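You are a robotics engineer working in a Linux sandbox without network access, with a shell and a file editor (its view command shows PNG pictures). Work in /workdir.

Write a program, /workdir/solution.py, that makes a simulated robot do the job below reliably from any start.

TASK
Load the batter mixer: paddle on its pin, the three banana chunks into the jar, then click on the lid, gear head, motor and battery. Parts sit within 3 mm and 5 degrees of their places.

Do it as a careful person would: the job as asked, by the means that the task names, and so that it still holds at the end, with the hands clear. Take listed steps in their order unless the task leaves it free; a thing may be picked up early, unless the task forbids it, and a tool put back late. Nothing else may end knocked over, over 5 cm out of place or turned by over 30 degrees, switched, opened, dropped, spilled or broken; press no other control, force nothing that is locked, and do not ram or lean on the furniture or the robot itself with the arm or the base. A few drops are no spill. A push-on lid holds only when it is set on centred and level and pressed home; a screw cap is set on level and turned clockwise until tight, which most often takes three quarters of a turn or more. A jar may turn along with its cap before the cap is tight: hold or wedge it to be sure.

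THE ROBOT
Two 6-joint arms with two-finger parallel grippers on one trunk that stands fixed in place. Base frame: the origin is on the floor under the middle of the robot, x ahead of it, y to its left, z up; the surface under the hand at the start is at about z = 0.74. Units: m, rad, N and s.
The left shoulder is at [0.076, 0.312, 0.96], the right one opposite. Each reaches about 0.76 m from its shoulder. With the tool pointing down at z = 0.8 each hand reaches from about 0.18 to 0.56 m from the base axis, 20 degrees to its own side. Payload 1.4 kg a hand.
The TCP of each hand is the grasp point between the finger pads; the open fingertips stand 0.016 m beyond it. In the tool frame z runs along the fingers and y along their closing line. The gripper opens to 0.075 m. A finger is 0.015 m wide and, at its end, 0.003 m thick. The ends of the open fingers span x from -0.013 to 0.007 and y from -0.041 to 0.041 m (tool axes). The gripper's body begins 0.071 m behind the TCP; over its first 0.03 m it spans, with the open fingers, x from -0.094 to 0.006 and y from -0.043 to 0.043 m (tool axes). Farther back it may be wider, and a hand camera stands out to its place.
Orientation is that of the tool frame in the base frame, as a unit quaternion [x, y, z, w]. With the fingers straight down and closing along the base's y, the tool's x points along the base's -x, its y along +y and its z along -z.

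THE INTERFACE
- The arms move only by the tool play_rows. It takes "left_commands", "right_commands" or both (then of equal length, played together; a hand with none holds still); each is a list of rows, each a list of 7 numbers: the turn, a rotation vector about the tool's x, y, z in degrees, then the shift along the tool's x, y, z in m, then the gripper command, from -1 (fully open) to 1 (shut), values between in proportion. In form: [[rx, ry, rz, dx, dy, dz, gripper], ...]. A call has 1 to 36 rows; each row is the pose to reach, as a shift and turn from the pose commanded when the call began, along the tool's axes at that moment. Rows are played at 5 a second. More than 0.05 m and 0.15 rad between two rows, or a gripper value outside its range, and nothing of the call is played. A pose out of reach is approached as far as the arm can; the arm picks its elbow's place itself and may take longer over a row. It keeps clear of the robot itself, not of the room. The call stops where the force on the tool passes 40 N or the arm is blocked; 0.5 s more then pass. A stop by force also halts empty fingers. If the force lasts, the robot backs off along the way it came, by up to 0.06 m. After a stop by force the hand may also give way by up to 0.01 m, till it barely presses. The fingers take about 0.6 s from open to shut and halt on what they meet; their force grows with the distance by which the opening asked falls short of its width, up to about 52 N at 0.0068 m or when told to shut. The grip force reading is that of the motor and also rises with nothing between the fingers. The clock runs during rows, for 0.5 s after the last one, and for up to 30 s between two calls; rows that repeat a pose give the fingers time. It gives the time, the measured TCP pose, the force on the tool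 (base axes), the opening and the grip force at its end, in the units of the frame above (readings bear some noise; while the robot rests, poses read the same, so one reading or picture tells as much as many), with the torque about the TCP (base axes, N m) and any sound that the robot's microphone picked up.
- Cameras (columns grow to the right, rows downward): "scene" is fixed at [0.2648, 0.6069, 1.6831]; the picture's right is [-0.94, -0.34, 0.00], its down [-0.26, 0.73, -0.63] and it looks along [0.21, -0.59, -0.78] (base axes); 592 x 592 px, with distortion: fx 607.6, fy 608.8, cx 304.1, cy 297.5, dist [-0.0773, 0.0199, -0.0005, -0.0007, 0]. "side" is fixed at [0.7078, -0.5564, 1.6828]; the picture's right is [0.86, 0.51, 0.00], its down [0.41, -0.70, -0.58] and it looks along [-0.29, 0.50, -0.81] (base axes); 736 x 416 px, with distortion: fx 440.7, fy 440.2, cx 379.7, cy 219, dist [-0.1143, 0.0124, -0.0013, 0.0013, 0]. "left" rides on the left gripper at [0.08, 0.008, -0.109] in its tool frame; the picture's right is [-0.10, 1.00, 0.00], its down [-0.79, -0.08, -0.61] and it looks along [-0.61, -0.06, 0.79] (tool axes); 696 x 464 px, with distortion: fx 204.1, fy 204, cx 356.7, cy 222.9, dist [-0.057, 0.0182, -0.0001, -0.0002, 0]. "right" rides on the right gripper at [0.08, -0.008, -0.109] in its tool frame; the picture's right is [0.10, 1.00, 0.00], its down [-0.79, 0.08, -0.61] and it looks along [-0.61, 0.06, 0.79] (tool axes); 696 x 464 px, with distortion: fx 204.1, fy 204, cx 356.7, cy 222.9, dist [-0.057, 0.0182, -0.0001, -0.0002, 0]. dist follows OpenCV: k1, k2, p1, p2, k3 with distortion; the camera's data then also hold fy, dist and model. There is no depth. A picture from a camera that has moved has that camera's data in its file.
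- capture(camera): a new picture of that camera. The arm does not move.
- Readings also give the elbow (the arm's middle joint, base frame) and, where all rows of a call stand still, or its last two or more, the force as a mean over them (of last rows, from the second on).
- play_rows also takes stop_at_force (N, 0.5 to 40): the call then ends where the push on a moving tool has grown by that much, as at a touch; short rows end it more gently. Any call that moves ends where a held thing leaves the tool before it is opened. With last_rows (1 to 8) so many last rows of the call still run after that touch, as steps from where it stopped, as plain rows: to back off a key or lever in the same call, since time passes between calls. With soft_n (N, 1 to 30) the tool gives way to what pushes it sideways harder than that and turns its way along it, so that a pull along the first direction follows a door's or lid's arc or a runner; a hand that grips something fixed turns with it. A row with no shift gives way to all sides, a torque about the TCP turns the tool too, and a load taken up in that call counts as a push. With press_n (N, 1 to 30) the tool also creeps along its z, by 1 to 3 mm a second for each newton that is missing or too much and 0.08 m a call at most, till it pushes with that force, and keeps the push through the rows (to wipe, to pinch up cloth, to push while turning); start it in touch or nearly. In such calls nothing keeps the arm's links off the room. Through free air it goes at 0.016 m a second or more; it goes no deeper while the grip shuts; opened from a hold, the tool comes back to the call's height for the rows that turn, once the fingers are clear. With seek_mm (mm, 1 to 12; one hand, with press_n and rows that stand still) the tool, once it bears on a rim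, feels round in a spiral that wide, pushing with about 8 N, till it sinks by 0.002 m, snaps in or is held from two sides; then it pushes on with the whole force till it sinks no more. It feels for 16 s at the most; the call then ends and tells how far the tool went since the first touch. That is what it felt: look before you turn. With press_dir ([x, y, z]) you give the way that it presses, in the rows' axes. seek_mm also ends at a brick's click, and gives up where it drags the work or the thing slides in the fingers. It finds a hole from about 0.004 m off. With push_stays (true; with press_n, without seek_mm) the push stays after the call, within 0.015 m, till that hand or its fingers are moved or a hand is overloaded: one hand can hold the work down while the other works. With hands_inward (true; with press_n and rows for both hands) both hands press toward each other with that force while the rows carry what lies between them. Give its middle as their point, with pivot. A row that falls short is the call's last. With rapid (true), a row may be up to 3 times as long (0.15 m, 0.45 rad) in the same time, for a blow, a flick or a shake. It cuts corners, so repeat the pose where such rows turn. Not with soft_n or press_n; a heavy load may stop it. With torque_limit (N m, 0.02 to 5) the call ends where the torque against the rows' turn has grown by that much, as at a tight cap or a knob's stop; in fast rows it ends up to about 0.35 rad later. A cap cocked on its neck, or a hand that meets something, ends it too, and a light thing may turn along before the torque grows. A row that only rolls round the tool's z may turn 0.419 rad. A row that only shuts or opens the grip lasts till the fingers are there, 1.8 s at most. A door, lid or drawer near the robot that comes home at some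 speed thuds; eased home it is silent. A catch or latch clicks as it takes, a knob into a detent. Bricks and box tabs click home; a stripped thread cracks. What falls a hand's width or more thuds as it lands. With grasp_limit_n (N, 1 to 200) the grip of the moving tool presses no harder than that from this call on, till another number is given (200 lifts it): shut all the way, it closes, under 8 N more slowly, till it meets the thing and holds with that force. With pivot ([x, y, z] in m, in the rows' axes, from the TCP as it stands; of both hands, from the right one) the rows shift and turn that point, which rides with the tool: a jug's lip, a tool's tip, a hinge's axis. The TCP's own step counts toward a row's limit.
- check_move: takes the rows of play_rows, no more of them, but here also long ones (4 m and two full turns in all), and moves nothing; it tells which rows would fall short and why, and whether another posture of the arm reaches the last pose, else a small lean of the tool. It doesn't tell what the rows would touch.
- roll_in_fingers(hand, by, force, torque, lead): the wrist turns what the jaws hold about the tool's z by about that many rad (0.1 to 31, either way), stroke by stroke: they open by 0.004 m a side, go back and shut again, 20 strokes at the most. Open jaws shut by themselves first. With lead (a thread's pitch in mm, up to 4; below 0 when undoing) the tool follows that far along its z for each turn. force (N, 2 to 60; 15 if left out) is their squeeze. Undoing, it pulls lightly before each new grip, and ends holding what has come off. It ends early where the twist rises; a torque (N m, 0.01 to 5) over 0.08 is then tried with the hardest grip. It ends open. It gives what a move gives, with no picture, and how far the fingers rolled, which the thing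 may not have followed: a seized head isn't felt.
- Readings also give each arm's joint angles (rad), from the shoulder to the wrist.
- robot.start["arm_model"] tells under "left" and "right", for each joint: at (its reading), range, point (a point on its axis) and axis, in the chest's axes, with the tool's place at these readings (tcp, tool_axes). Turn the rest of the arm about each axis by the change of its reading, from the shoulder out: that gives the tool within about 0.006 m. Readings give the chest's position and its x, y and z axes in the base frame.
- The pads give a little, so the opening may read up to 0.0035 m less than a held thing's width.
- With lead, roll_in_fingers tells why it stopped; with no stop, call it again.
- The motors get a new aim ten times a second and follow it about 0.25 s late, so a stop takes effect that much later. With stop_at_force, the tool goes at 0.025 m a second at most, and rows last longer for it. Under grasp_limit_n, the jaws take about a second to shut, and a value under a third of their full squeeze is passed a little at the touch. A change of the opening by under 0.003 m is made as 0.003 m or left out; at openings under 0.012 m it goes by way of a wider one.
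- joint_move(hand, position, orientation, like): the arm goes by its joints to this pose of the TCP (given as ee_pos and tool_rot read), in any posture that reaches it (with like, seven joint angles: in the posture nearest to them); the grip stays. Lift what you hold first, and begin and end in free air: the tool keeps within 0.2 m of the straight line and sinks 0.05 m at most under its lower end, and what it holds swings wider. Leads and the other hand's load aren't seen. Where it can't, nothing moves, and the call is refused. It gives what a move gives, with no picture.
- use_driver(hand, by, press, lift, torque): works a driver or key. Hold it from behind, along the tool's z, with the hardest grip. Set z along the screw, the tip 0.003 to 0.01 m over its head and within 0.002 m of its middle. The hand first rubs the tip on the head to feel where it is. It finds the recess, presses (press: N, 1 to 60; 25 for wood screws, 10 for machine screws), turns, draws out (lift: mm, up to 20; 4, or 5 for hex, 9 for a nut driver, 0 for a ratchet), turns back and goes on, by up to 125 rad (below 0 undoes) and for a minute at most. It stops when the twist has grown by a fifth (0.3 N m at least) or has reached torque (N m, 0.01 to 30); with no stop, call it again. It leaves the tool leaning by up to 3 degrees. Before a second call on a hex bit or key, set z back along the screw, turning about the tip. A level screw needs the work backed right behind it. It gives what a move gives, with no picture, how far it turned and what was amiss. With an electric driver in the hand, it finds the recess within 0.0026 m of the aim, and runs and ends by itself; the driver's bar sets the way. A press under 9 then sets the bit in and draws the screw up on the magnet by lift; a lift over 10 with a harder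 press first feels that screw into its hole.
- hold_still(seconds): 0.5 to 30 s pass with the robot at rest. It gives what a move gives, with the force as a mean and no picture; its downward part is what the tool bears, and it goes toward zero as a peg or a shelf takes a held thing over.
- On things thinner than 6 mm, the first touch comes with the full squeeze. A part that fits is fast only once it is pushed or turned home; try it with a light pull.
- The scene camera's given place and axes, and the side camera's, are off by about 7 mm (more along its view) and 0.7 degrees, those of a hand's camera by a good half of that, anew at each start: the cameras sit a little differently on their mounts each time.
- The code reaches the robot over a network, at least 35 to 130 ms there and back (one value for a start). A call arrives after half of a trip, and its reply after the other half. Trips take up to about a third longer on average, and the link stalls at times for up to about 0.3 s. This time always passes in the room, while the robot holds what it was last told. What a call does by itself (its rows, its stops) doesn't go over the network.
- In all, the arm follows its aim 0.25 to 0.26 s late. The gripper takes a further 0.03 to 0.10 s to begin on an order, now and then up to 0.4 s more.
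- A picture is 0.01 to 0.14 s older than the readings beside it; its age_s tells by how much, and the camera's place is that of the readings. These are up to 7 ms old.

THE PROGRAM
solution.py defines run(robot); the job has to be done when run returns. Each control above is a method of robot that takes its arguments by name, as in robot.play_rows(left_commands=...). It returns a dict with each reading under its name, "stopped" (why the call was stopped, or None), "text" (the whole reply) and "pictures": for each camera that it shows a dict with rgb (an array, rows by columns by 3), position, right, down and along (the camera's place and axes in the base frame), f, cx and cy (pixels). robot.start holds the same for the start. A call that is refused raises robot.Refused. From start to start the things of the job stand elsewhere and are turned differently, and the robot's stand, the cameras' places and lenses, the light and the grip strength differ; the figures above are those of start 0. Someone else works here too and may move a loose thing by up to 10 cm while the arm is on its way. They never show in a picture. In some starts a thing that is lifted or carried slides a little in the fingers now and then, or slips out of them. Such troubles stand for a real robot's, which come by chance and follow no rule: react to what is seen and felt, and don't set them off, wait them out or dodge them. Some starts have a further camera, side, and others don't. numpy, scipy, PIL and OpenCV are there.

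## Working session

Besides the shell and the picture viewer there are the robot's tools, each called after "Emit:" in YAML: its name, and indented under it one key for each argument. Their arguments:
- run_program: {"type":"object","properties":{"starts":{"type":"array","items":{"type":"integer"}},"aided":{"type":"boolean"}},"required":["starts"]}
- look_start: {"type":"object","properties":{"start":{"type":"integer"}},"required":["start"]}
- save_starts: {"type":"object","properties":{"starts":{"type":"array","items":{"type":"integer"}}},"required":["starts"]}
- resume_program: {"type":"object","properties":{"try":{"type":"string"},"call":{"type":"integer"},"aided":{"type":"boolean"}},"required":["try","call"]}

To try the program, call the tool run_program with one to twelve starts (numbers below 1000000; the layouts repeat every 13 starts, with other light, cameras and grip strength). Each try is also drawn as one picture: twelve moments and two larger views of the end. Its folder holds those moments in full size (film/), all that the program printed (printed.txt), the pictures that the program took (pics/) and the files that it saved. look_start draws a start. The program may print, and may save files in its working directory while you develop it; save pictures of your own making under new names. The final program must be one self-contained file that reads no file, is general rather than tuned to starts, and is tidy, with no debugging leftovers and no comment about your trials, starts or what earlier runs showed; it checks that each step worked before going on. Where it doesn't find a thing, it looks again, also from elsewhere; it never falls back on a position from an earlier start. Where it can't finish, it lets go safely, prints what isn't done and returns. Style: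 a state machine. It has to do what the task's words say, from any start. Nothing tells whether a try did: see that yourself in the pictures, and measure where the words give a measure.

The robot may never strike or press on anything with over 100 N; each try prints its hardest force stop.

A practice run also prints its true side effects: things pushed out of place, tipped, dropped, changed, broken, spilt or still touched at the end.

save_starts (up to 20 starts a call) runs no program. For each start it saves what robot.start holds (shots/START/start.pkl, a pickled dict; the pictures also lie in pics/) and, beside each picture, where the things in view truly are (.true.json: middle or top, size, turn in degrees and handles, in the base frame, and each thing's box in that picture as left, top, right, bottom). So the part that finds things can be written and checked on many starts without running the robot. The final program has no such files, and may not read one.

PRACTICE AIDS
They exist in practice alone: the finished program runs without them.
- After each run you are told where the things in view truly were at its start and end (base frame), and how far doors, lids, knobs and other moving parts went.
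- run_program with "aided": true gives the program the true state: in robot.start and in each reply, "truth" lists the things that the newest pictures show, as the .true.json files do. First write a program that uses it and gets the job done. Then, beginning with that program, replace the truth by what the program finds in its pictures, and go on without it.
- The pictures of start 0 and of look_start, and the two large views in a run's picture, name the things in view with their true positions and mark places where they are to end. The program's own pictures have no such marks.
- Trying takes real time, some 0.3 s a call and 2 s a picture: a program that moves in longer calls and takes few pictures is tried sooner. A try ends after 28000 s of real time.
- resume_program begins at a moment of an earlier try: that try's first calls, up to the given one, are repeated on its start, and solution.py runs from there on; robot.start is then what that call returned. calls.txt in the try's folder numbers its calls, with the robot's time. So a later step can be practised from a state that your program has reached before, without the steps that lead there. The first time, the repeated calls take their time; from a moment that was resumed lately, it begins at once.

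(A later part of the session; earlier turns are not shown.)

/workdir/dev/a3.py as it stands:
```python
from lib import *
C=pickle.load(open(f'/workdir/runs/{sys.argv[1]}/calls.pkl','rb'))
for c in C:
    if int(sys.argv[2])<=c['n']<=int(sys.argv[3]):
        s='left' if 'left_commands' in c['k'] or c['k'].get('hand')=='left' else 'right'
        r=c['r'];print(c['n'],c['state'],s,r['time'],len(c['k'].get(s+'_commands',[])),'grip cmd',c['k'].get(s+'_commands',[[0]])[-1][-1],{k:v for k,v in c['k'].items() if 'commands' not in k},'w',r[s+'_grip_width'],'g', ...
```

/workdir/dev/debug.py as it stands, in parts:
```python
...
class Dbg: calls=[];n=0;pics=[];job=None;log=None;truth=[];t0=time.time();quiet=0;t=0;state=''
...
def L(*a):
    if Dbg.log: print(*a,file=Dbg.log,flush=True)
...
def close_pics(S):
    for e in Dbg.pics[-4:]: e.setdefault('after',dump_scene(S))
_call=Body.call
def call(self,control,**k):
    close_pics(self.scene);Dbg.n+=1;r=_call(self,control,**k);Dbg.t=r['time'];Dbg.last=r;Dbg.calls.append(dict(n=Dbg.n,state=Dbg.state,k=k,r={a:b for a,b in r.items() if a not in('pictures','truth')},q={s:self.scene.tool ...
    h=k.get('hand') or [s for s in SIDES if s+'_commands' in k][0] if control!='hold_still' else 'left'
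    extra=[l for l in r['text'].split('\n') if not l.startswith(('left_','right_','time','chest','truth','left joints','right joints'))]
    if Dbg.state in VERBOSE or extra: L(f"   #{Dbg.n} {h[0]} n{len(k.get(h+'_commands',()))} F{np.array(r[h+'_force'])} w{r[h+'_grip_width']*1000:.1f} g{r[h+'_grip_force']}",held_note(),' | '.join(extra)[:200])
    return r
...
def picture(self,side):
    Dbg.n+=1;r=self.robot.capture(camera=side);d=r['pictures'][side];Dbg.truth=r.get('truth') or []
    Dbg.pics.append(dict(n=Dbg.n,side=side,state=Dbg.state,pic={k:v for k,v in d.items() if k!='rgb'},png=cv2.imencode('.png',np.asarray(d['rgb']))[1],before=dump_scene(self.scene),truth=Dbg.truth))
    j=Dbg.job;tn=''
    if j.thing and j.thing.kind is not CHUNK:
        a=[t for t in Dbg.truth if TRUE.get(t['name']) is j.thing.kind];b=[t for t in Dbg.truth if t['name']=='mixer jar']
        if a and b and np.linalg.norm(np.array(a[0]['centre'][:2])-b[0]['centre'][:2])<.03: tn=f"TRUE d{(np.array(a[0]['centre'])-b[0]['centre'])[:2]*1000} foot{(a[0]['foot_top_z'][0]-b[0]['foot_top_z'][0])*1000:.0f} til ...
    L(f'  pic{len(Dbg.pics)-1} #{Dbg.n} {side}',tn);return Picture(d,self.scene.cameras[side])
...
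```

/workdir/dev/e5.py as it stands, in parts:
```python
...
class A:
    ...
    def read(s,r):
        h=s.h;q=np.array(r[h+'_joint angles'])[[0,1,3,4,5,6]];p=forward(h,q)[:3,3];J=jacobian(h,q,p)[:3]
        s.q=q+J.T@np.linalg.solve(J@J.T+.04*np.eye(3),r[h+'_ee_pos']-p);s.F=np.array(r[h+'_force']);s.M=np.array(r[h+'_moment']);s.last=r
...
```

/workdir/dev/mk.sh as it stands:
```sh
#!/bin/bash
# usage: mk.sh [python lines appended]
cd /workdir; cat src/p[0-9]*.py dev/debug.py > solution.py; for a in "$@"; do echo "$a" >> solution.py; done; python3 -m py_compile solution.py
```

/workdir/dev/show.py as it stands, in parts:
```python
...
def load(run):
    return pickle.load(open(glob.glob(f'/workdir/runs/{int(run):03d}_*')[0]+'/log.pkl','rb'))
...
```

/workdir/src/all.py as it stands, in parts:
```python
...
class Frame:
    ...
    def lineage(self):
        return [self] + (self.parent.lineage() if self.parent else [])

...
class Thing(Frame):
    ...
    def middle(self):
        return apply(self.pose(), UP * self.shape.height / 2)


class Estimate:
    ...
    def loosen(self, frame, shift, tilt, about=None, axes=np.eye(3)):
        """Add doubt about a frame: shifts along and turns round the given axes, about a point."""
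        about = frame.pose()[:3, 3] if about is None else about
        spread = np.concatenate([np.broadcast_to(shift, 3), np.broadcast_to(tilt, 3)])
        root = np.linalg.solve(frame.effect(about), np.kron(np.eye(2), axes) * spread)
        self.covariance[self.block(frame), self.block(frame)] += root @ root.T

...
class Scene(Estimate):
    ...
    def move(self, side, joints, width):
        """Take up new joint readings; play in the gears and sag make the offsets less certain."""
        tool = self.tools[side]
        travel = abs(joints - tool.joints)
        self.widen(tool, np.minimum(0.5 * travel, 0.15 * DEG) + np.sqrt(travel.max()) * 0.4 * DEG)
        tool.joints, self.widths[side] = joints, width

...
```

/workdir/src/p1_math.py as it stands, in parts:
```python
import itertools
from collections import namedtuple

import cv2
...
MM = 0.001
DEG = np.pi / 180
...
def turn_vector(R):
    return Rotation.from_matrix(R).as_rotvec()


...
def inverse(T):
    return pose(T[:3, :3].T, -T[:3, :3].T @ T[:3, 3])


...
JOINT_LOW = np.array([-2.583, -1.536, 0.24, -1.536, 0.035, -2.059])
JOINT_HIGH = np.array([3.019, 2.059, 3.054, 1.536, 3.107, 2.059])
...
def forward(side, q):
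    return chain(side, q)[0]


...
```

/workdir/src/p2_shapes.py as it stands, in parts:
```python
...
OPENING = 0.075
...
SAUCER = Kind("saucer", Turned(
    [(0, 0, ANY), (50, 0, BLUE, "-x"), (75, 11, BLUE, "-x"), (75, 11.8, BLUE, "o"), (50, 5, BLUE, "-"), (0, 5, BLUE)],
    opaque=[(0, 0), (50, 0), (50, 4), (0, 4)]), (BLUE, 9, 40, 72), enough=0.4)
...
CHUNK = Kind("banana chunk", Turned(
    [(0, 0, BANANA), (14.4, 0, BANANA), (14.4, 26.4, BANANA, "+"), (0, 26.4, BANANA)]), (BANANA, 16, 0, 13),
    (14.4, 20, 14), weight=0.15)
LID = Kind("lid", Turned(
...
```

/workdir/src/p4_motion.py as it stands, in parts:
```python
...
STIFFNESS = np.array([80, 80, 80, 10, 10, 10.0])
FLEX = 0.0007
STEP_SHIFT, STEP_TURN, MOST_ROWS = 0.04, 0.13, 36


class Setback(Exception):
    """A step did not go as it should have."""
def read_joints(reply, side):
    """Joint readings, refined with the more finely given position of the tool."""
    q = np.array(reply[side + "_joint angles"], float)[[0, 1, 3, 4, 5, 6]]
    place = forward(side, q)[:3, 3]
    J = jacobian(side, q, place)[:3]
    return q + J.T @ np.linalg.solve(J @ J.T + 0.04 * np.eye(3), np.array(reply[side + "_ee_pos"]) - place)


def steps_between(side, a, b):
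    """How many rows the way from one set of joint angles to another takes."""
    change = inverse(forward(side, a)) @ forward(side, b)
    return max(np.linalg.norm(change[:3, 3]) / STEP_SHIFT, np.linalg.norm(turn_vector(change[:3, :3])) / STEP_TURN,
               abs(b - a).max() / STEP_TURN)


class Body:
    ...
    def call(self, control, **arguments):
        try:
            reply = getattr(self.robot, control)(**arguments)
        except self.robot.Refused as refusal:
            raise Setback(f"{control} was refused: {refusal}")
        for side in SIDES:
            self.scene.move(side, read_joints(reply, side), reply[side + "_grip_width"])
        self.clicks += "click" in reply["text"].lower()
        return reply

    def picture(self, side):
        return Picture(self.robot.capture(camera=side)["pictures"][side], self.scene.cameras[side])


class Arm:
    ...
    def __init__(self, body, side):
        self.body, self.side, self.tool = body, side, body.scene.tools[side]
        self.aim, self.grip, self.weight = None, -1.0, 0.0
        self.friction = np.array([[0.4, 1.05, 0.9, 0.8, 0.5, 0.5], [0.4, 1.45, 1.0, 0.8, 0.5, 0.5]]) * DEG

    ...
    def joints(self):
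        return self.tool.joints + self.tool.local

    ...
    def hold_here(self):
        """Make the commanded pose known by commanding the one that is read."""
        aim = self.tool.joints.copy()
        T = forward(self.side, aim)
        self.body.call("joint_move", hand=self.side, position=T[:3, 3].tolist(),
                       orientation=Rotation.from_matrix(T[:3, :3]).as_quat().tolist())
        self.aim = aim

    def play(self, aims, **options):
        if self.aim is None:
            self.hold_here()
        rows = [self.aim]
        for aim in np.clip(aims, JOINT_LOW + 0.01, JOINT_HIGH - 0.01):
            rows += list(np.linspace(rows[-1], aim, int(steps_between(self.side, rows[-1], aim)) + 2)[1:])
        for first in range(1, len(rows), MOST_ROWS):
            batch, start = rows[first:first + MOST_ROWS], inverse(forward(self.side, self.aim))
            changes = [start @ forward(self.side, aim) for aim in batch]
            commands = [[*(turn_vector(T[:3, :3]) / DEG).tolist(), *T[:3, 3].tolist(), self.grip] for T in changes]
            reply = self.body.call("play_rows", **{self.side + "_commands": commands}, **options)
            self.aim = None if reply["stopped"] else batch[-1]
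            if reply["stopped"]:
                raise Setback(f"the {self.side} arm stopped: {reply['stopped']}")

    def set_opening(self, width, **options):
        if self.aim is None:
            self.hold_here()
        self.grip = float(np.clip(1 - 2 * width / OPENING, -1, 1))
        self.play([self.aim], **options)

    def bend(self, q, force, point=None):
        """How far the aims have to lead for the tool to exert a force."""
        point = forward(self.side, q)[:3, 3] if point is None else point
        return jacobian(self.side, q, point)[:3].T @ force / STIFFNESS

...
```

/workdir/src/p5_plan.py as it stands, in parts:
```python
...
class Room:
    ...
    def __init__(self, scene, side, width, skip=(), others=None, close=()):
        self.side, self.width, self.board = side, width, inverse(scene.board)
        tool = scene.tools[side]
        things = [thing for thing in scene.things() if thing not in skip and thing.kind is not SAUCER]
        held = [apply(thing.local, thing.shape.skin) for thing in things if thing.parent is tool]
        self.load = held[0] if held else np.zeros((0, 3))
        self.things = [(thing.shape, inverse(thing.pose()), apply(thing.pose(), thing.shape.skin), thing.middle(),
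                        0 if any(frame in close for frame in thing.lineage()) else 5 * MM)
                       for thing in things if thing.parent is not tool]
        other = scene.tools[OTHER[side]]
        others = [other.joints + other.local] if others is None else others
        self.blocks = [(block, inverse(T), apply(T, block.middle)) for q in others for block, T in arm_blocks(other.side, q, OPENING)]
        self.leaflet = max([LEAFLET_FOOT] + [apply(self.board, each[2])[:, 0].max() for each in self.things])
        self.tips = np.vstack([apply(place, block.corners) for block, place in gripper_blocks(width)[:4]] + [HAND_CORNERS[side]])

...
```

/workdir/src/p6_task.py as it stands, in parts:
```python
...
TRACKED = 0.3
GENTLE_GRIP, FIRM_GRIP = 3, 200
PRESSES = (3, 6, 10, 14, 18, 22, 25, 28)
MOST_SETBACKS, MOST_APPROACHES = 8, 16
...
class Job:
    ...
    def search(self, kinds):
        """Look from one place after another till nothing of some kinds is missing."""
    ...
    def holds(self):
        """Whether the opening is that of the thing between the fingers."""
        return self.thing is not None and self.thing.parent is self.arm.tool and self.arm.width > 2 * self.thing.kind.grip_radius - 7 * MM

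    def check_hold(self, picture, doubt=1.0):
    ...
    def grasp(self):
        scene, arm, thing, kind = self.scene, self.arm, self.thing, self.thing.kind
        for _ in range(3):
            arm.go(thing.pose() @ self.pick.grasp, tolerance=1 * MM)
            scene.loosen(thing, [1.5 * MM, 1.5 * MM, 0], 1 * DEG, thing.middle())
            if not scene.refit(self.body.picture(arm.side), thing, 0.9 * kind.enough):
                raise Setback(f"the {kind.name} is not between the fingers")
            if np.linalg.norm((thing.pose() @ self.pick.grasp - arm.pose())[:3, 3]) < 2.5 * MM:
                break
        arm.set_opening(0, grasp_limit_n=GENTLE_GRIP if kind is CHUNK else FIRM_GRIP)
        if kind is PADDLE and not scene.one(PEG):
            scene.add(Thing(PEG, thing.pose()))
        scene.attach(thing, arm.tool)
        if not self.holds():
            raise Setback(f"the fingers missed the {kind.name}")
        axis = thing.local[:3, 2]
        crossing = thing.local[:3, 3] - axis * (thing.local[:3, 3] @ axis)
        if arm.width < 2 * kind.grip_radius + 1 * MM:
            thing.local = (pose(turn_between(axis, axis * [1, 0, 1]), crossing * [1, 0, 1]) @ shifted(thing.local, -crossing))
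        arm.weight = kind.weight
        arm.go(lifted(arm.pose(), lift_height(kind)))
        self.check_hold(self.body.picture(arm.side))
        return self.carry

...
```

```bash
cd /workdir; cat > solution.py <<'E'
def run(robot):
    def to(w,n=1,**k):
        r=robot.play_rows(left_commands=[[0,0,0,0,0,0,1-2*w/75]]*n,**k)
        return round(r['left_grip_width']*1000,1),r['left_grip_force']
    w,g=to(36)
    for want in (27.5,27,26.5,26.5,26,26,26.5,26,27,26.3,26.3,26.3,26.3,26.3,26.3):
        n=round(w-want);asked=w-n+0.35
        a=to(asked);b=to(asked,3)
        print('from',w,'aim',round(w-n,1),a,b)
        w,g=to(b[0]+5)
E
```

```text
(no output)
```

Emit:
resume_program:
  try: "015_start1"
  call: 141

```text
start 1: the program ran to its end; ended at 197 s after 46 calls; force stops 0; side effects: none; picture: runs/019_start1/film.png
truly, at the start (base frame, m): mixer jar middle [0.54, 0.006, 0.804], turned 0.0 degrees; mixing paddle middle [0.492, 0.187, 0.8], turned -16.0 degrees; banana chunk middle [0.494, 0.343, 0.772], turned -91.0 degrees; banana chunk middle [0.488, 0.285, 0.772], turned -41.0 degrees; banana chunk middle [0.543, 0.309, 0.772], turned 9.0 degrees; splash lid middle [0.46, -0.296, 0.771], turned -91.0 degrees; gear head middle [0.49, -0.434, 0.776], turned 25.0 degrees; motor unit middle [0.592, -0.184, 0.777], turned 142.0 degrees; battery pack middle [0.591, -0.367, 0.772], turned 159.0 degrees; banana saucer middle [0.509, 0.312, 0.76], turned -91.0 degrees
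truly, at the end (base frame, m): mixer jar middle [0.541, 0.006, 0.804], turned 0.0 degrees; mixing paddle middle [0.541, 0.006, 0.827], turned -31.0 degrees; banana chunk middle [0.494, 0.343, 0.772], turned -91.0 degrees; banana chunk middle [0.488, 0.285, 0.772], turned -42.0 degrees; banana chunk middle [0.543, 0.309, 0.772], turned 9.0 degrees; splash lid middle [0.46, -0.296, 0.771], turned -91.0 degrees; gear head middle [0.49, -0.434, 0.776], turned 25.0 degrees; motor unit middle [0.589, -0.186, 0.777], turned -130.0 degrees; battery pack middle [0.591, -0.367, 0.772], turned 159.0 degrees; banana saucer middle [0.509, 0.312, 0.76], turned -91.0 degrees; mixer board middle [0.519, -0.013, 0.762], turned -91.0 degrees; mixer leaflet middle [0.769, 0.032, 0.873], turned -90.0 degrees
from 36.0 aim 28.0 (28.1, 0.2) (28.1, 0.3)
from 33.1 aim 27.1 (27.1, 1.2) (27.1, 1.0)
from 32.2 aim 26.2 (26.6, 2.7) (26.6, 1.9)
from 31.7 aim 26.7 (26.9, 2.0) (26.9, 1.6)
from 31.9 aim 25.9 (26.4, 3.2) (26.4, 2.7)
from 31.4 aim 26.4 (26.9, 2.2) (26.9, 1.9)
from 31.7 aim 26.7 (27.1, 1.9) (27.1, 2.0)
from 32.2 aim 26.2 (26.6, 2.9) (26.6, 3.0)
from 31.7 aim 26.7 (26.9, 1.9) (26.9, 2.3)
from 31.9 aim 25.9 (26.4, 3.1) (26.4, 3.2)
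from 31.4 aim 26.4 (26.9, 1.8) (26.9, 2.3)
from 31.7 aim 26.7 (27.1, 1.7) (27.1, 1.3)
from 32.2 aim 26.2 (26.6, 3.3) (26.6, 2.9)
from 31.7 aim 26.7 (26.9, 1.9) (26.9, 2.6)
from 31.9 aim 25.9 (26.4, 3.2) (26.4, 3.1)
```

```bash
cd /workdir; python3 - <<'E'
import glob,json,collections
c=collections.Counter()
for f in glob.glob('shots/*/pics/*.true.json'):
    for t in json.load(open(f))['things']: c[t['name'],tuple(t['size'])]+=1
for k,v in sorted(c.items()): print(k,v)
p='src/p4_motion.py';s=open(p).read()
s=s.replace("""            self.scene.move(side, read_joints(reply, side), reply[side + "_grip_width"])
""","""            self.scene.move(side, read_joints(reply, side), reply[side + "_grip_width"])
            self.arms[side].squeeze = reply[side + "_grip_force"]
""")
s=s.replace("self.aim, self.grip, self.weight = None, -1.0, 0.0","self.aim, self.grip, self.weight, self.squeeze = None, -1.0, 0.0, 0.0")
s=s.replace("def play(self, aims, **options):","def play(self, aims):").replace("""commands}, **options)""","commands})")
s=s.replace("""    def set_opening(self, width, **options):
        if self.aim is None:
            self.hold_here()
        self.grip = float(np.clip(1 - 2 * width / OPENING, -1, 1))
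        self.play([self.aim], **options)
""","""    def set_opening(self, width):
        if self.aim is None:
            self.hold_here()
        self.grip = float(np.clip(1 - 2 * width / OPENING, -1, 1))
        self.play([self.aim])

    def pinch(self, width):
        \"\"\"Close on a soft thing, a millimetre tighter each time, till the fingers just feel it.

        The jaws go by whole millimetres and add a long step if they end short of what is asked, so a little less is asked.
        \"\"\"
        for _ in range(4):
            self.set_opening(width + 5 * MM)
            width = self.width - round((self.width - width) / MM) * MM
            self.set_opening(width + 0.4 * MM)
            if self.squeeze > GENTLE_SQUEEZE:
                break
            width -= 1 * MM
""")
s=s.replace("FLEX = 0.0007\n","FLEX = 0.0007\nGENTLE_SQUEEZE = 2.0\n")
open(p,'w').write(s)
p='src/p6_task.py';s=open(p).read()
s=s.replace("GENTLE_GRIP, FIRM_GRIP = 3, 200\n","")
s=s.replace("""        arm.set_opening(0, grasp_limit_n=GENTLE_GRIP if kind is CHUNK else FIRM_GRIP)
""","""        if kind is CHUNK:
            arm.pinch(2 * kind.grip_radius - 1 * MM)
        else:
            arm.set_opening(0)
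""")
s=s.replace("""        return self.thing is not None and self.thing.parent is self.arm.tool and self.arm.width > 2 * self.thing.kind.grip_radius - 7 * MM
""","""        thing, arm = self.thing, self.arm
        return bool(thing) and thing.parent is arm.tool and arm.width > 2 * thing.kind.grip_radius - 7 * MM and arm.squeeze > 0.5
""")
open(p,'w').write(s)
p='src/p2_shapes.py';s=open(p).read()
s=s.replace("(14.4, 20, 14), weight=0.15","(14, 23, 14), weight=0.15")
open(p,'w').write(s)
p='src/p5_plan.py';s=open(p).read()
s=s.replace("if thing not in skip and thing.kind is not SAUCER]","if thing not in skip]")
s=s.replace("0 if any(frame in close for frame in thing.lineage()) else 5 * MM)","0 if thing.kind is SAUCER or any(frame in close for frame in thing.lineage()) else 5 * MM)")
open(p,'w').write(s)
E
dev/mk.sh "RESUME='/workdir/runs/015_start1/state129_choose.pkl'" "STOP=lambda job,name: name=='choose' and len(job.steps)==3"
```

```text
('banana chunk', (0.029, 0.028, 0.027)) 396
('banana saucer', (0.15, 0.15, 0.012)) 132
('battery pack', (0.047, 0.047, 0.036)) 132
('gear head', (0.052, 0.052, 0.044)) 132
('mixer board', (0.86, 0.24, 0.044)) 48
('mixer jar', (0.116, 0.116, 0.1)) 132
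('mixing paddle', (0.08, 0.016, 0.092)) 132
('motor unit', (0.047, 0.047, 0.088)) 132
('splash lid', (0.114, 0.114, 0.034)) 132
```

Emit:
resume_program:
  try: "015_start1"
  call: 129
  aided: true

```text
start 1: the program ran to its end; ended at 151 s after 12 calls; force stops 0; side effects: banana chunk is still touched; picture: runs/020_start1/film.png
truly, at the start (base frame, m): mixer jar middle [0.54, 0.006, 0.804], turned 0.0 degrees; mixing paddle middle [0.492, 0.187, 0.8], turned -16.0 degrees; banana chunk middle [0.494, 0.343, 0.772], turned -91.0 degrees; banana chunk middle [0.488, 0.285, 0.772], turned -41.0 degrees; banana chunk middle [0.543, 0.309, 0.772], turned 9.0 degrees; splash lid middle [0.46, -0.296, 0.771], turned -91.0 degrees; gear head middle [0.49, -0.434, 0.776], turned 25.0 degrees; motor unit middle [0.592, -0.184, 0.777], turned 142.0 degrees; battery pack middle [0.591, -0.367, 0.772], turned 159.0 degrees; banana saucer middle [0.509, 0.312, 0.76], turned -91.0 degrees
truly, at the end (base frame, m): mixer jar middle [0.541, 0.006, 0.804], turned 0.0 degrees; mixing paddle middle [0.541, 0.006, 0.827], turned -31.0 degrees; banana chunk middle [0.494, 0.343, 0.772], turned -91.0 degrees; banana chunk middle [0.488, 0.284, 0.773], turned -41.0 degrees; banana chunk middle [0.543, 0.309, 0.772], turned 9.0 degrees; splash lid middle [0.46, -0.296, 0.771], turned -91.0 degrees; gear head middle [0.49, -0.434, 0.776], turned 25.0 degrees; motor unit middle [0.589, -0.186, 0.777], turned -130.0 degrees; battery pack middle [0.591, -0.367, 0.772], turned 159.0 degrees; banana saucer middle [0.509, 0.312, 0.76], turned -91.0 degrees; mixer board middle [0.519, -0.013, 0.762], turned -91.0 degrees; mixer leaflet middle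 [0.769, 0.032, 0.873], turned -90.0 degrees
Setback: the left arm stopped: stopped in row 1 (left hand): the held thing left the tool; the commanded pose is now the measured one
Not done: banana chunk, banana chunk, banana chunk, lid, gear head, motor, battery
left to do 7 calls 141 real 19
```

```bash
cd /workdir; cat runs/020_start1/log.txt | cut -c1-200
```

```text
== choose banana chunk #129 t=0 real=0
== approach banana chunk #129 t=0 real=0
     pick left c0.0 th45 sk0 h23 staged=False q[  4.7  28.5 131.8 -25.6 100.6  10.2]
  pic0 #132 left 
     jar ok 0.65 e[1.  5.2 0.8] tl0/0 
     find banana chunk 0.72 e[ 1.4  4.7 -0.6] tl1/0
     pick left c0.1 th45 sk0 h23 staged=False q[  4.   29.3 130.2 -24.4  99.3   9.7]
== grasp banana chunk #132 t=140 real=6
     settle 2 calls [0.4 0.4 1. ] lag [-0.2  1.2 -0.5  0.6 -0.4 -0.5]
  pic1 #136 left 
     banana chunk ok 0.62 e[ 0.3  4.7 -0. ] tl4/0 
     settle 1 calls [ 0.1  0.1 -0.5] lag [-0.3 -0.1 -1.2  1.2 -0.6  0.4]
  pic2 #139 left 
     banana chunk ok 0.60 e[ 0.7  4.7 -0. ] tl6/0 
   #141 l n1 F[-2.3  1.6 -1.5] w27.4 g2.9  stopped in row 1 (left hand): the held thing left the tool; the commanded pose is now the measured one
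  !!  the left arm stopped: stopped in row 1 (left hand): the held thing left the tool; the commanded pose is now the measured one
== recover banana chunk #141 t=150 real=19
== give_up banana chunk #141 t=150 real=19
```

```bash
cd /workdir/dev; OMP_NUM_THREADS=1 python3 a3.py 020_start1 130 144; SC=3 BOX="(260,170,470,330)" COLS=3 python3 rp.py 020_start1:0,1,2
```

```text
130 approach left 136.6 1 grip cmd -0.28 {} w 0.048 g 0.0 F [0.0, -0.4, -0.6] [0.3939, 0.2923, 0.9731] []
131 approach left 139.7 12 grip cmd -0.28 {} w 0.048 g 0.1 F [-0.3, 0.8, 3.2] [0.4432, 0.2709, 0.8476] []
133 grasp left 143.3 12 grip cmd -0.28 {} w 0.048 g 0.0 F [-4.5, -1.1, 2.3] [0.4886, 0.2824, 0.7893] []
134 grasp left 144.1 1 grip cmd -0.28 {} w 0.048 g 0.1 F [-2.4, 0.4, 3.2] [0.4913, 0.283, 0.7911] []
135 grasp left 144.9 1 grip cmd -0.28 {} w 0.048 g 0.1 F [-3.3, 0.4, 1.6] [0.49, 0.2824, 0.788] []
137 grasp left 147.3 8 grip cmd -0.28 {} w 0.048 g 0.1 F [-2.0, -0.6, -1.4] [0.4872, 0.2852, 0.7872] []
138 grasp left 148.1 1 grip cmd -0.28 {} w 0.048 g 0.0 F [-3.2, 0.3, -0.9] [0.4873, 0.2848, 0.7875] []
140 grasp left 149.3 1 grip cmd 0.1466666666666666 {} w 0.0319 g 0.1 F [-3.3, 0.0, -1.6] [0.4865, 0.2846, 0.787] []
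141 grasp left 150.4 1 grip cmd 0.272 {} w 0.0274 g 2.9 F [-2.3, 1.6, -1.5] [0.4868, 0.2841, 0.7872] ['stopped in row 1 (left hand): the held thing left the tool; the commanded pose is now the measured one']
```

View /tmp/s.png

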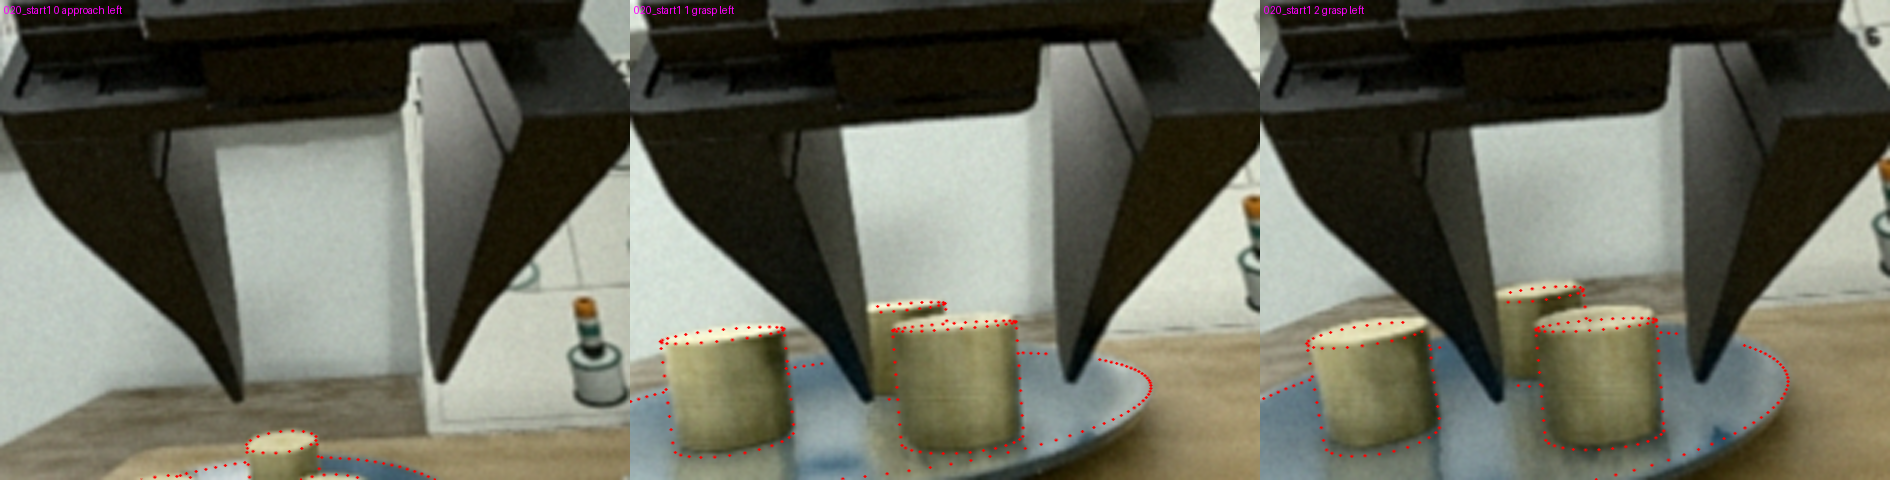

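```bash
cd /workdir; python3 - <<'E'
p='src/p4_motion.py';s=open(p).read()
old=s[s.index("    def play(self, aims):"):s.index("    def set_opening(")]
new='''    def grips(self):
        return self.squeeze > 0.5 and self.width > 5 * MM

    def play(self, aims):
        if self.aim is None:
            self.hold_here()
        rows = [self.aim]
        for aim in np.clip(aims, JOINT_LOW + 0.01, JOINT_HIGH - 0.01):
            rows += list(np.linspace(rows[-1], aim, int(steps_between(self.side, rows[-1], aim)) + 2)[1:])
        for first in range(1, len(rows), MOST_ROWS):
            batch, start = rows[first:first + MOST_ROWS], inverse(forward(self.side, self.aim))
            changes = [start @ forward(self.side, aim) for aim in batch]
            commands = [[*(turn_vector(T[:3, :3]) / DEG).tolist(), *T[:3, 3].tolist(), self.grip] for T in changes]
            stopped = self.body.call("play_rows", **{self.side + "_commands": commands})["stopped"]
            self.aim = None if stopped else batch[-1]
            if stopped and "left the tool" in stopped and self.grips():
                return self.play(rows[first + int(re.search(r"row (\\d+)", stopped)[1]):] or rows[-1:])
            if stopped:
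                raise Setback(f"the {self.side} arm {stopped}")

'''
s=s.replace(old,new);open(p,'w').write(s)
p='src/p1_math.py';s=open(p).read();s=s.replace("import itertools\n","import itertools\nimport re\n");open(p,'w').write(s)
p='src/p6_task.py';s=open(p).read()
s=s.replace("scene.loosen(thing, [1.5 * MM, 1.5 * MM, 0], 1 * DEG, thing.middle())","scene.loosen(thing, [1.5 * MM, 1.5 * MM, 0], 0.3 * DEG, thing.middle())")
s=s.replace("and arm.width > 2 * thing.kind.grip_radius - 7 * MM and arm.squeeze > 0.5","and arm.grips() and arm.width > 2 * thing.kind.grip_radius - 7 * MM")
open(p,'w').write(s)
E
dev/mk.sh "RESUME='/workdir/runs/015_start1/state129_choose.pkl'" "STOP=lambda job,name: name=='choose' and len(job.steps)==3"
```

```text
(no output)
```

Emit:
resume_program:
  try: "015_start1"
  call: 129
  aided: true

```text
start 1: the program ran to its end; ended at 370 s after 204 calls; force stops 0; side effects: none; picture: runs/021_start1/film.png
truly, at the start (base frame, m): mixer jar middle [0.54, 0.006, 0.804], turned 0.0 degrees; mixing paddle middle [0.492, 0.187, 0.8], turned -16.0 degrees; banana chunk middle [0.494, 0.343, 0.772], turned -91.0 degrees; banana chunk middle [0.488, 0.285, 0.772], turned -41.0 degrees; banana chunk middle [0.543, 0.309, 0.772], turned 9.0 degrees; splash lid middle [0.46, -0.296, 0.771], turned -91.0 degrees; gear head middle [0.49, -0.434, 0.776], turned 25.0 degrees; motor unit middle [0.592, -0.184, 0.777], turned 142.0 degrees; battery pack middle [0.591, -0.367, 0.772], turned 159.0 degrees; banana saucer middle [0.509, 0.312, 0.76], turned -91.0 degrees
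truly, at the end (base frame, m): mixer jar middle [0.541, 0.006, 0.804], turned -1.0 degrees; mixing paddle middle [0.54, 0.006, 0.827], turned -33.0 degrees; banana chunk middle [0.553, -0.023, 0.798], turned -104.0 degrees; banana chunk middle [0.534, 0.034, 0.794], turned -33.0 degrees; banana chunk middle [0.525, -0.012, 0.794], turned -117.0 degrees; splash lid middle [0.541, 0.006, 0.864], turned -63.0 degrees; gear head middle [0.491, -0.434, 0.776], turned 25.0 degrees; motor unit middle [0.589, -0.186, 0.777], turned -130.0 degrees; battery pack middle [0.591, -0.367, 0.772], turned 159.0 degrees; banana saucer middle [0.509, 0.312, 0.76], turned -91.0 degrees; mixer board middle [0.519, -0.013, 0.762], turned -91.0 degrees
left to do 3 calls 333 real 345
```

```bash
cd /workdir; cat runs/021_start1/log.txt | cut -c1-200
```

```text
== choose banana chunk #129 t=0 real=0
== approach banana chunk #129 t=0 real=0
     pick left c0.0 th45 sk0 h23 staged=False q[  4.7  28.5 131.8 -25.6 100.6  10.2]
  pic0 #132 left 
     jar ok 0.64 e[1.  5.2 0.8] tl0/0 
     saucer FAIL 0.40 e[ 0.9  6.3 -0.1] tl2/0 
     find banana chunk 0.77 e[-0.1  4.  -0.1] tl1/0
     pick left c0.1 th45 sk0 h23 staged=False q[  3.9  29.  131.  -25.2  98.8   9.5]
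== grasp banana chunk #132 t=140 real=6
     settle 1 calls [ 0.  -0.3 -1. ] lag [-0.2  1.4 -0.8 -1.2  0.2 -0.8]
  pic1 #135 left 
     banana chunk ok 0.66 e[-0.2  4.3  0.1] tl1/0 
     settle 1 calls [ 0.4  0.4 -0.6] lag [-0.3  0.5 -0.6  0.3  0.5 -0.1]
  pic2 #138 left 
     banana chunk ok 0.66 e[-0.   4.   0.1] tl0/0 
   #140 l n1 F[-0.1 -0.4  0. ] w27.4 g2.1  stopped in row 1 (left hand): the held thing left the tool; the commanded pose is now the measured one
  pic3 #144 left 
     hold q0.64 slid 0.6mm 1.5deg w27.4 
== carry banana chunk #144 t=153 real=23
== drop banana chunk #144 t=153 real=23
  pic4 #146 left 
     hold q0.75 slid 0.3mm 1.1deg w27.4 
     jar ok 0.71 e[0.  4.4 0.8] tl0/0 
     paddle ok 0.39  
     settle 1 calls [-0.4  0.1 -0.2] lag [ 0.3  1.4  0.3  0.7 -0.4 -0.1]
     settle 1 calls [ 0.8 -0.6  1.4] lag [ 0.2  1.4  0.2 -1.  -0.4 -0.1]
  pic5 #153 left 
== choose banana chunk #153 t=169 real=49
== approach banana chunk #153 t=169 real=49
     pick left c0.0 th45 sk-0 h23 staged=False q[ -7.8  29.2 129.6 -23.8  84.8  -5.9]
  pic6 #156 left 
     jar ok 0.62 e[0.3 4.9 0.8] tl0/0 
     find banana chunk 0.82 e[-0.7  6.4 -0.7] tl0/0
     pick left c0.1 th50 sk0 h23 staged=False q[ -8.2  30.5 132.8 -33.   84.   -5.5]
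== grasp banana chunk #156 t=174 real=56
     settle 1 calls [ 0.6 -0.2  0.3] lag [ 0.2  0.6 -0.8 -0.9 -0.4  0.2]
  pic7 #159 left 
     banana chunk ok 0.88 e[-2.1  6.   0.3] tl2/0 
     settle 4 calls [0.8 0.1 0.9] lag [ 0.1 -0.5 -0.2 -1.4  0.3  0.2]
  pic8 #165 left 
     banana chunk ok 0.73 e[-2.2  6.   0.4] tl2/0 
  pic9 #169 left 
     hold q0.69 slid 1.8mm 1.0deg w27.8 
== carry banana chunk #169 t=188 real=71
== drop banana chunk #169 t=188 real=71
  pic10 #171 left 
     hold q0.67 slid 0.7mm 2.0deg w27.6 
     jar ok 0.47 e[0.2 5.7 0.8] tl0/0 
     paddle ok 0.34  
     settle 4 calls [ 0.6  0.5 -0.8] lag [ 0.1  0.5 -0.2  1.   0.4 -0.1]
     settle 0 calls [-1.2  0.4 -1.7] lag [ 0.2  0.9  1.  -1.   0.8 -0.5]
  pic11 #180 left 
== choose banana chunk #180 t=207 real=96
== approach banana chunk #180 t=207 real=96
     pick left c0.0 th40 sk0 h23 staged=False q[ -2.2  36.7 111.5  -8.3  88.2  -1.4]
  pic12 #183 left 
     jar ok 0.59 e[0.2 5.8 0.8] tl0/0 
     find banana chunk 0.85 e[-0.3  6.  -1.1] tl1/0
     pick left c0.0 th40 sk0 h23 staged=False q[ -2.5  37.6 110.8  -8.7  87.8  -1.2]
== grasp banana chunk #183 t=212 real=102
     settle 0 calls [ 0.4  0.5 -1.1] lag [-0.4  1.2 -0.9 -1.3  0.2  0.6]
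  pic13 #185 left 
     banana chunk ok 0.77 e[-0.   6.4 -1.2] tl1/0 
     settle 3 calls [-0.4  0.3 -1.2] lag [-0.2  0.6 -0.3  0.9  0.7  0.2]
  pic14 #189 left 
     banana chunk ok 0.79 e[ 0.   6.3 -1.2] tl1/0 
   #191 l n1 F[-0.9 -0.8  2.3] w27.1 g2.7  stopped in row 1 (left hand): the held thing left the tool; the commanded pose is now the measured one
  pic15 #195 left 
     hold q0.64 slid 0.8mm 0.6deg w27.1 
== carry banana chunk #195 t=224 real=117
== drop banana chunk #195 t=224 real=117
  pic16 #197 left 
     hold q0.63 slid 0.7mm 2.6deg w27.1 
     jar ok 0.61 e[0.1 5.7 0.8] tl0/0 
     paddle ok 0.66  
     settle 1 calls [-0.2  0.   0.8] lag [-0.2  1.2  0.4 -1.1 -0.9  0.4]
     settle 0 calls [ 0.7 -0.6 -1.2] lag [-0.1  1.3  0.5 -0.9 -0.4  0.4]
  pic17 #203 left 
== choose lid #203 t=240 real=136
== approach lid #203 t=240 real=136
     pick right c0.1 th45 sk-0 h30 staged=False q[  1.7  25.1 136.6 -26.9  91.4   1. ]
  pic18 #207 right 
     jar ok 0.65 e[-0.2  5.3  0.8] tl0/0 
     find lid 0.89 e[2.7 5.4 0.1] tl0/0
     pick right c0.1 th45 sk0 h30 staged=False q[  1.8  24.8 136.7 -26.1  91.5   1.3]
== grasp lid #207 t=248 real=143
     settle 5 calls [0.8 0.1 1.4] lag [-0.2 -1.7  0.8 -0.7 -0.6 -0.8]
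  pic19 #214 right 
     lid ok 0.83 e[1.2 5.1 0.1] tl0/0 
     settle 6 calls [ 0.1 -0.   1. ] lag [-0.2 -1.4  0.2 -0.5  0.3 -0.9]
  pic20 #221 right 
     lid ok 0.81 e[1.2 5.1 0.1] tl0/0 
  pic21 #224 right 
     hold q0.82 slid 0.6mm 0.3deg w38.9 
== carry lid #224 t=265 real=168
== align lid #225 t=271 real=175
  pic22 #226 right TRUE d[ 3. -2.] foot136 tilt0 jar[0.54, 0.006, 0.804]
     hold q0.80 slid 0.1mm 0.1deg w38.9 off [ 3.06  0.25 46.33] tilt 0.4
     jar ok 0.42 e[-0.8  5.3  0.9] tl0/0 
     paddle ok 0.33  
     settle 3 calls [-0.1  0.1 -1.2] lag [ 0.2 -2.5  0.7  0.8 -0.3 -0.1]
     settle 8 calls [-0.6 -0.4  1.5] lag [ 0.2 -2.2  0.1  0.9 -0.1 -0. ]
  pic23 #242 right TRUE d[1. 3.] foot114 tilt1 jar[0.54, 0.006, 0.804]
     hold q0.78 slid 0.1mm 0.0deg w38.9 off [ 1.54  0.98 23.54] tilt 0.5
     jar ok 0.49 e[-1.5  4.4  0.9] tl0/0 
     paddle FAIL 0.25  
  pic24 #243 left TRUE d[1. 3.] foot114 tilt1 jar[0.54, 0.006, 0.804]
     jar ok 0.54 e[-1.4  4.4  0.9] tl0/0 
     paddle FAIL 0.28  
     lid ok 0.84  off [ 1.52  1.72 20.17] tilt 0.4
     settle 11 calls [-0.1 -0.2 -0.2] lag [ 0.  -0.9  1.   0.9  0.4 -0.3]
  pic25 #255 right TRUE d[0. 2.] foot116 tilt1 jar[0.54, 0.006, 0.804]
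     hold q0.80 slid 0.1mm 0.1deg w38.9 off [ 0.69  0.49 22.17] tilt 0.3
     jar ok 0.52 e[-0.8  4.6  0.9] tl0/0 
     paddle FAIL 0.28  
  pic26 #256 left TRUE d[0. 2.] foot116 tilt1 jar[0.54, 0.006, 0.804]
     jar ok 0.54 e[-1.2  4.6  0.9] tl0/0 
     paddle ok 0.31  
     lid ok 0.84  off [ 0.56  1.44 23.03] tilt 0.3
     settle 9 calls [-0.4  0.2 -0.2] lag [ 0.1 -0.1  0.1  0.9  0.4 -0.5]
  pic27 #266 right TRUE d[0. 2.] foot116 tilt0 jar[0.54, 0.006, 0.804]
     hold q0.79 slid 0.1mm 0.1deg w38.9 off [ 0.93  0.1  22.18] tilt 0.3
     jar ok 0.51 e[-0.5  4.3  0.9] tl0/0 
     paddle FAIL 0.29  
  pic28 #267 left TRUE d[-1.  1.] foot116 tilt0 jar[0.54, 0.006, 0.804]
     jar ok 0.54 e[-0.9  5.1  0.9] tl0/0 
     paddle ok 0.34  
     lid ok 0.85  off [-0.26  0.51 22.02] tilt 0.3
     settle 12 calls [-0.8 -0.5  0.3] lag [ 0.  -0.2  0.6  1.1  0.3 -0.3]
  pic29 #280 right TRUE d[1. 2.] foot115 tilt1 jar[0.54, 0.006, 0.804]
     hold q0.79 slid 0.1mm 0.0deg w38.9 off [ 1.39  0.81 21.7 ] tilt 0.3
     jar ok 0.43 e[0.4 6.  0.9] tl0/0 
     paddle FAIL 0.28  
  pic30 #281 left TRUE d[1. 2.] foot115 tilt0 jar[0.54, 0.006, 0.804]
     jar ok 0.53 e[-0.2  5.6  0.9] tl0/0 
     paddle ok 0.34  
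     lid ok 0.31  off [ 0.64  1.81 23.4 ] tilt 0.2
     settle 12 calls [-2.1 -1.4 -1.5] lag [-0.2  0.   1.1 -1.  -0.5 -0. ]
  pic31 #294 right TRUE d[3. 2.] foot115 tilt1 jar[0.54, 0.006, 0.804]
     hold q0.79 slid 0.3mm 0.0deg w38.9 off [ 2.63  1.71 23.86] tilt 0.5
     jar ok 0.54 e[0.4 5.5 0.9] tl0/0 
     paddle FAIL 0.27  
  pic32 #295 left TRUE d[3. 2.] foot115 tilt1 jar[0.54, 0.006, 0.804]
     jar ok 0.55 e[0.5 6.  0.9] tl0/0 
     paddle ok 0.41  
     lid ok 0.84  off [ 3.39  1.97 22.35] tilt 0.6
     settle 12 calls [0.5 0.  1. ] lag [ 0.1 -2.7  0.7 -1.7  0.4 -0. ]
  pic33 #308 right TRUE d[0. 1.] foot114 tilt0 jar[0.54, 0.006, 0.804]
     hold q0.78 slid 0.0mm 0.1deg w38.9 off [-0.    0.27 21.01] tilt 0.4
     jar ok 0.54 e[0.4 5.9 0.9] tl0/0 
     paddle FAIL 0.26  
  pic34 #309 left TRUE d[0. 1.] foot114 tilt0 jar[0.54, 0.006, 0.804]
     jar ok 0.55 e[0.1 6.1 0.9] tl0/0 
     paddle ok 0.38  
     lid ok 0.81  off [ 0.03  0.18 20.02] tilt 0.5
== insert lid #309 t=339 real=275
   #310 r n1 F[-3.1 -2.5  1.4] w38.9 g59.8 off [ 0.52  2.05 18.93] tilt 0.4 
   #311 r n1 F[-3.5 -2.4  0.7] w38.9 g60.1 off [-0.25  1.56 13.91] tilt 0.8 
   #312 r n11 F[1.1 0.  4.7] w38.9 g60.1 off [1.44 0.48 2.29] tilt 0.1 
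  pic35 #313 right TRUE d[0. 1.] foot97 tilt1 jar[0.541, 0.006, 0.804]
     hold q0.77 slid 0.1mm 0.3deg w38.9 off [1.24 0.37 2.26] tilt 0.2
     jar ok 0.54 e[-0.9  5.7  0.9] tl0/0 
     paddle FAIL 0.11  
  pic36 #314 left TRUE d[0. 1.] foot97 tilt1 jar[0.541, 0.006, 0.804]
     jar ok 0.50 e[-2.1  6.2  0.9] tl0/0 
     paddle FAIL 0.27  
     lid ok 0.78  off [1.58 0.28 3.5 ] tilt 0.1
   #315 r n3 F[-2.1 -1.1  5.3] w38.9 g59.7 off [ 0.4  -0.34 -0.58] tilt 0.5 
   #316 r n3 F[-4.6 -3.1  7.7] w38.9 g60.1 off [-0.57 -0.15 -1.66] tilt 0.7 
   #317 r n3 F[-5.7 -3.5 12.3] w38.9 g60.0 off [-1.12 -0.55 -2.97] tilt 0.9 
   #318 r n3 F[-4.  -2.9 16.5] w38.9 g60.3 off [-2.95 -1.65 -4.72] tilt 1.4 
   #319 r n3 F[-3.7 -2.2 21.3] w38.9 g59.9 off [-4.7  -2.17 -7.06] tilt 1.8 
   #320 r n3 F[-4.8 -3.4 22.6] w38.9 g60.7 off [ -7.8   -3.61 -15.26] tilt 2.8 heard: snap
   #321 r n3 F[-1.9 -1.4 26.1] w38.9 g59.9 off [ -9.08  -3.33 -15.97] tilt 3.1 
   #322 r n3 F[-2.5 -1.9 29.5] w38.9 g60.0 off [ -9.54  -3.74 -16.86] tilt 3.2 
   #323 r n5 F[-4.3 -2.3 21.5] w38.9 g59.8 off [-5.1  -0.79 -7.07] tilt 2.0 
   #324 r n5 F[-0.4 -1.  11.1] w38.9 g60.1 off [-0.74  0.26 -2.75] tilt 1.0 
   #325 r n3 F[-1.2 -1.7  5.2] w38.9 g59.8 off [ 0.18  0.52 -1.23] tilt 0.8 
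  pic37 #326 right TRUE d[0. 0.] foot93 tilt0 jar[0.541, 0.006, 0.804]
     hold q0.77 slid 0.2mm 0.2deg w38.9 off [-0.05  0.49 -1.08] tilt 1.0
     jar ok 0.55 e[-1.3  6.3  0.9] tl0/0 
     paddle FAIL 0.12  
  pic38 #327 left TRUE d[0. 0.] foot93 tilt0 jar[0.541, 0.006, 0.804]
     jar ok 0.49 e[-0.5  6.1  0.9] tl0/0 
     paddle FAIL 0.19  
     lid ok 0.87  off [ 0.09 -0.4  -0.98] tilt 0.6
== release lid #327 t=359 real=333
   #328 r n1 F[-2.4 -1.4  1.3] w60.0 g0.0 off [ 0.09 -0.4  -0.98] tilt 0.6 
   #329 r n8 F[ 6.7  4.6 -0.1] w60.0 g0.1 off [ 0.09 -0.4  -0.98] tilt 0.6 
  pic39 #330 left TRUE d[0. 0.] foot93 tilt0 jar[0.541, 0.006, 0.804]
     jar ok 0.54 e[-0.5  5.9  0.9] tl0/0 
     paddle FAIL 0.22  
     lid ok 0.86  off [ 0.12 -0.37 -1.05] tilt 0.5
  pic40 #331 right TRUE d[0. 0.] foot93 tilt0 jar[0.541, 0.006, 0.804]
     jar ok 0.49 e[2.7 8.5 0.9] tl0/0 
     paddle FAIL 0.08  
     lid FAIL 0.23  off [ 0.09 -0.35 -1.02] tilt 0.5
   #332 l n12 F[ 3.8 -0.4  0.2] w74.9 g0.0 off [ 0.09 -0.35 -1.02] tilt 0.5 
   #333 r n14 F[5.1 1.5 1.4] w60.0 g0.0 off [ 0.09 -0.35 -1.02] tilt 0.5 
== choose gear head #333 t=370 real=345
```

```bash
cd /workdir; python3 - <<'E'
p='src/p4_motion.py';s=open(p).read()
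s=s.replace("""self.robot.capture(camera=side)["pictures"][side]""","""self.call("capture", camera=side)["pictures"][side]""")
s=s.replace("""self.clicks += "click" in reply["text"].lower()""","""self.clicks += bool(re.search("heard:.*(snap|click)", reply["text"]))""")
open(p,'w').write(s)
p='dev/debug.py';s=open(p).read()
s=s.replace("close_pics(self.scene);Dbg.n+=1;r=_call(self,control,**k);","close_pics(self.scene) if control!='capture' else 0;Dbg.n+=1;r=_call(self,control,**k);")
s=s.replace("    h=k.get('hand') or","    if control=='capture': return r\n    h=k.get('hand') or")
s=s.replace("Dbg.n+=1;r=self.robot.capture(camera=side);d=","r=self.call('capture',camera=side);d=")
open(p,'w').write(s)
E
cat > dev/x1.py <<'E'
def align(self):
    arm=self.arm;out=[]
    def rest(): return arm.tool.joints+arm.bend(arm.joints,UP*arm.weight)
    base=np.array([.25,1.2,.9,.8,.4,.4])*DEG
    for n in (1,2):
        for k in (1.0,1.3,1.6,1.9,2.2,2.6,3.0):
            for sign in (1,1,-1,-1):
                sg=sign*np.array([1,-1,1,-1,-1,1]);q=arm.tool.joints.copy();r=rest()
                arm.play([r+sg*base*k]*n+[r])
                out.append((n,sg*base*k,arm.tool.joints-q,arm.aim-arm.tool.joints))
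                L(n,np.round(sg*base*k/DEG,2).tolist(),np.round((arm.tool.joints-q)/DEG,2).tolist())
Job.align=align
E
dev/mk.sh "RESUME='/workdir/runs/021_start1/state224_carry.pkl'" "$(cat dev/x1.py)"
```

```text
(no output)
```

Emit:
resume_program:
  try: "021_start1"
  call: 224

```text
start 1: the program ran to its end; ended at 335 s after 57 calls; force stops 0; side effects: mixer lid is still touched; picture: runs/022_start1/film.png
truly, at the start (base frame, m): mixer jar middle [0.54, 0.006, 0.804], turned 0.0 degrees; mixing paddle middle [0.492, 0.187, 0.8], turned -16.0 degrees; banana chunk middle [0.494, 0.343, 0.772], turned -91.0 degrees; banana chunk middle [0.488, 0.285, 0.772], turned -41.0 degrees; banana chunk middle [0.543, 0.309, 0.772], turned 9.0 degrees; splash lid middle [0.46, -0.296, 0.771], turned -91.0 degrees; gear head middle [0.49, -0.434, 0.776], turned 25.0 degrees; motor unit middle [0.592, -0.184, 0.777], turned 142.0 degrees; battery pack middle [0.591, -0.367, 0.772], turned 159.0 degrees; banana saucer middle [0.509, 0.312, 0.76], turned -91.0 degrees
truly, at the end (base frame, m): mixer jar middle [0.541, 0.006, 0.804], turned 0.0 degrees; mixing paddle middle [0.542, 0.007, 0.827], turned -32.0 degrees; banana chunk middle [0.553, -0.023, 0.798], turned -103.0 degrees; banana chunk middle [0.533, 0.033, 0.794], turned -33.0 degrees; banana chunk middle [0.524, -0.012, 0.794], turned -117.0 degrees; splash lid middle [0.578, 0.032, 0.875], turned -66.0 degrees; gear head middle [0.491, -0.434, 0.776], turned 25.0 degrees; motor unit middle [0.589, -0.186, 0.777], turned -130.0 degrees; battery pack middle [0.591, -0.367, 0.772], turned 159.0 degrees; mixer board middle [0.519, -0.013, 0.762], turned -91.0 degrees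; mixer leaflet middle [0.769, 0.032, 0.873], turned -90.0 degrees; banana saucer middle [0.509, 0.312, 0.76], turned -91.0 degrees
left to do 4 calls 281 real 141
```

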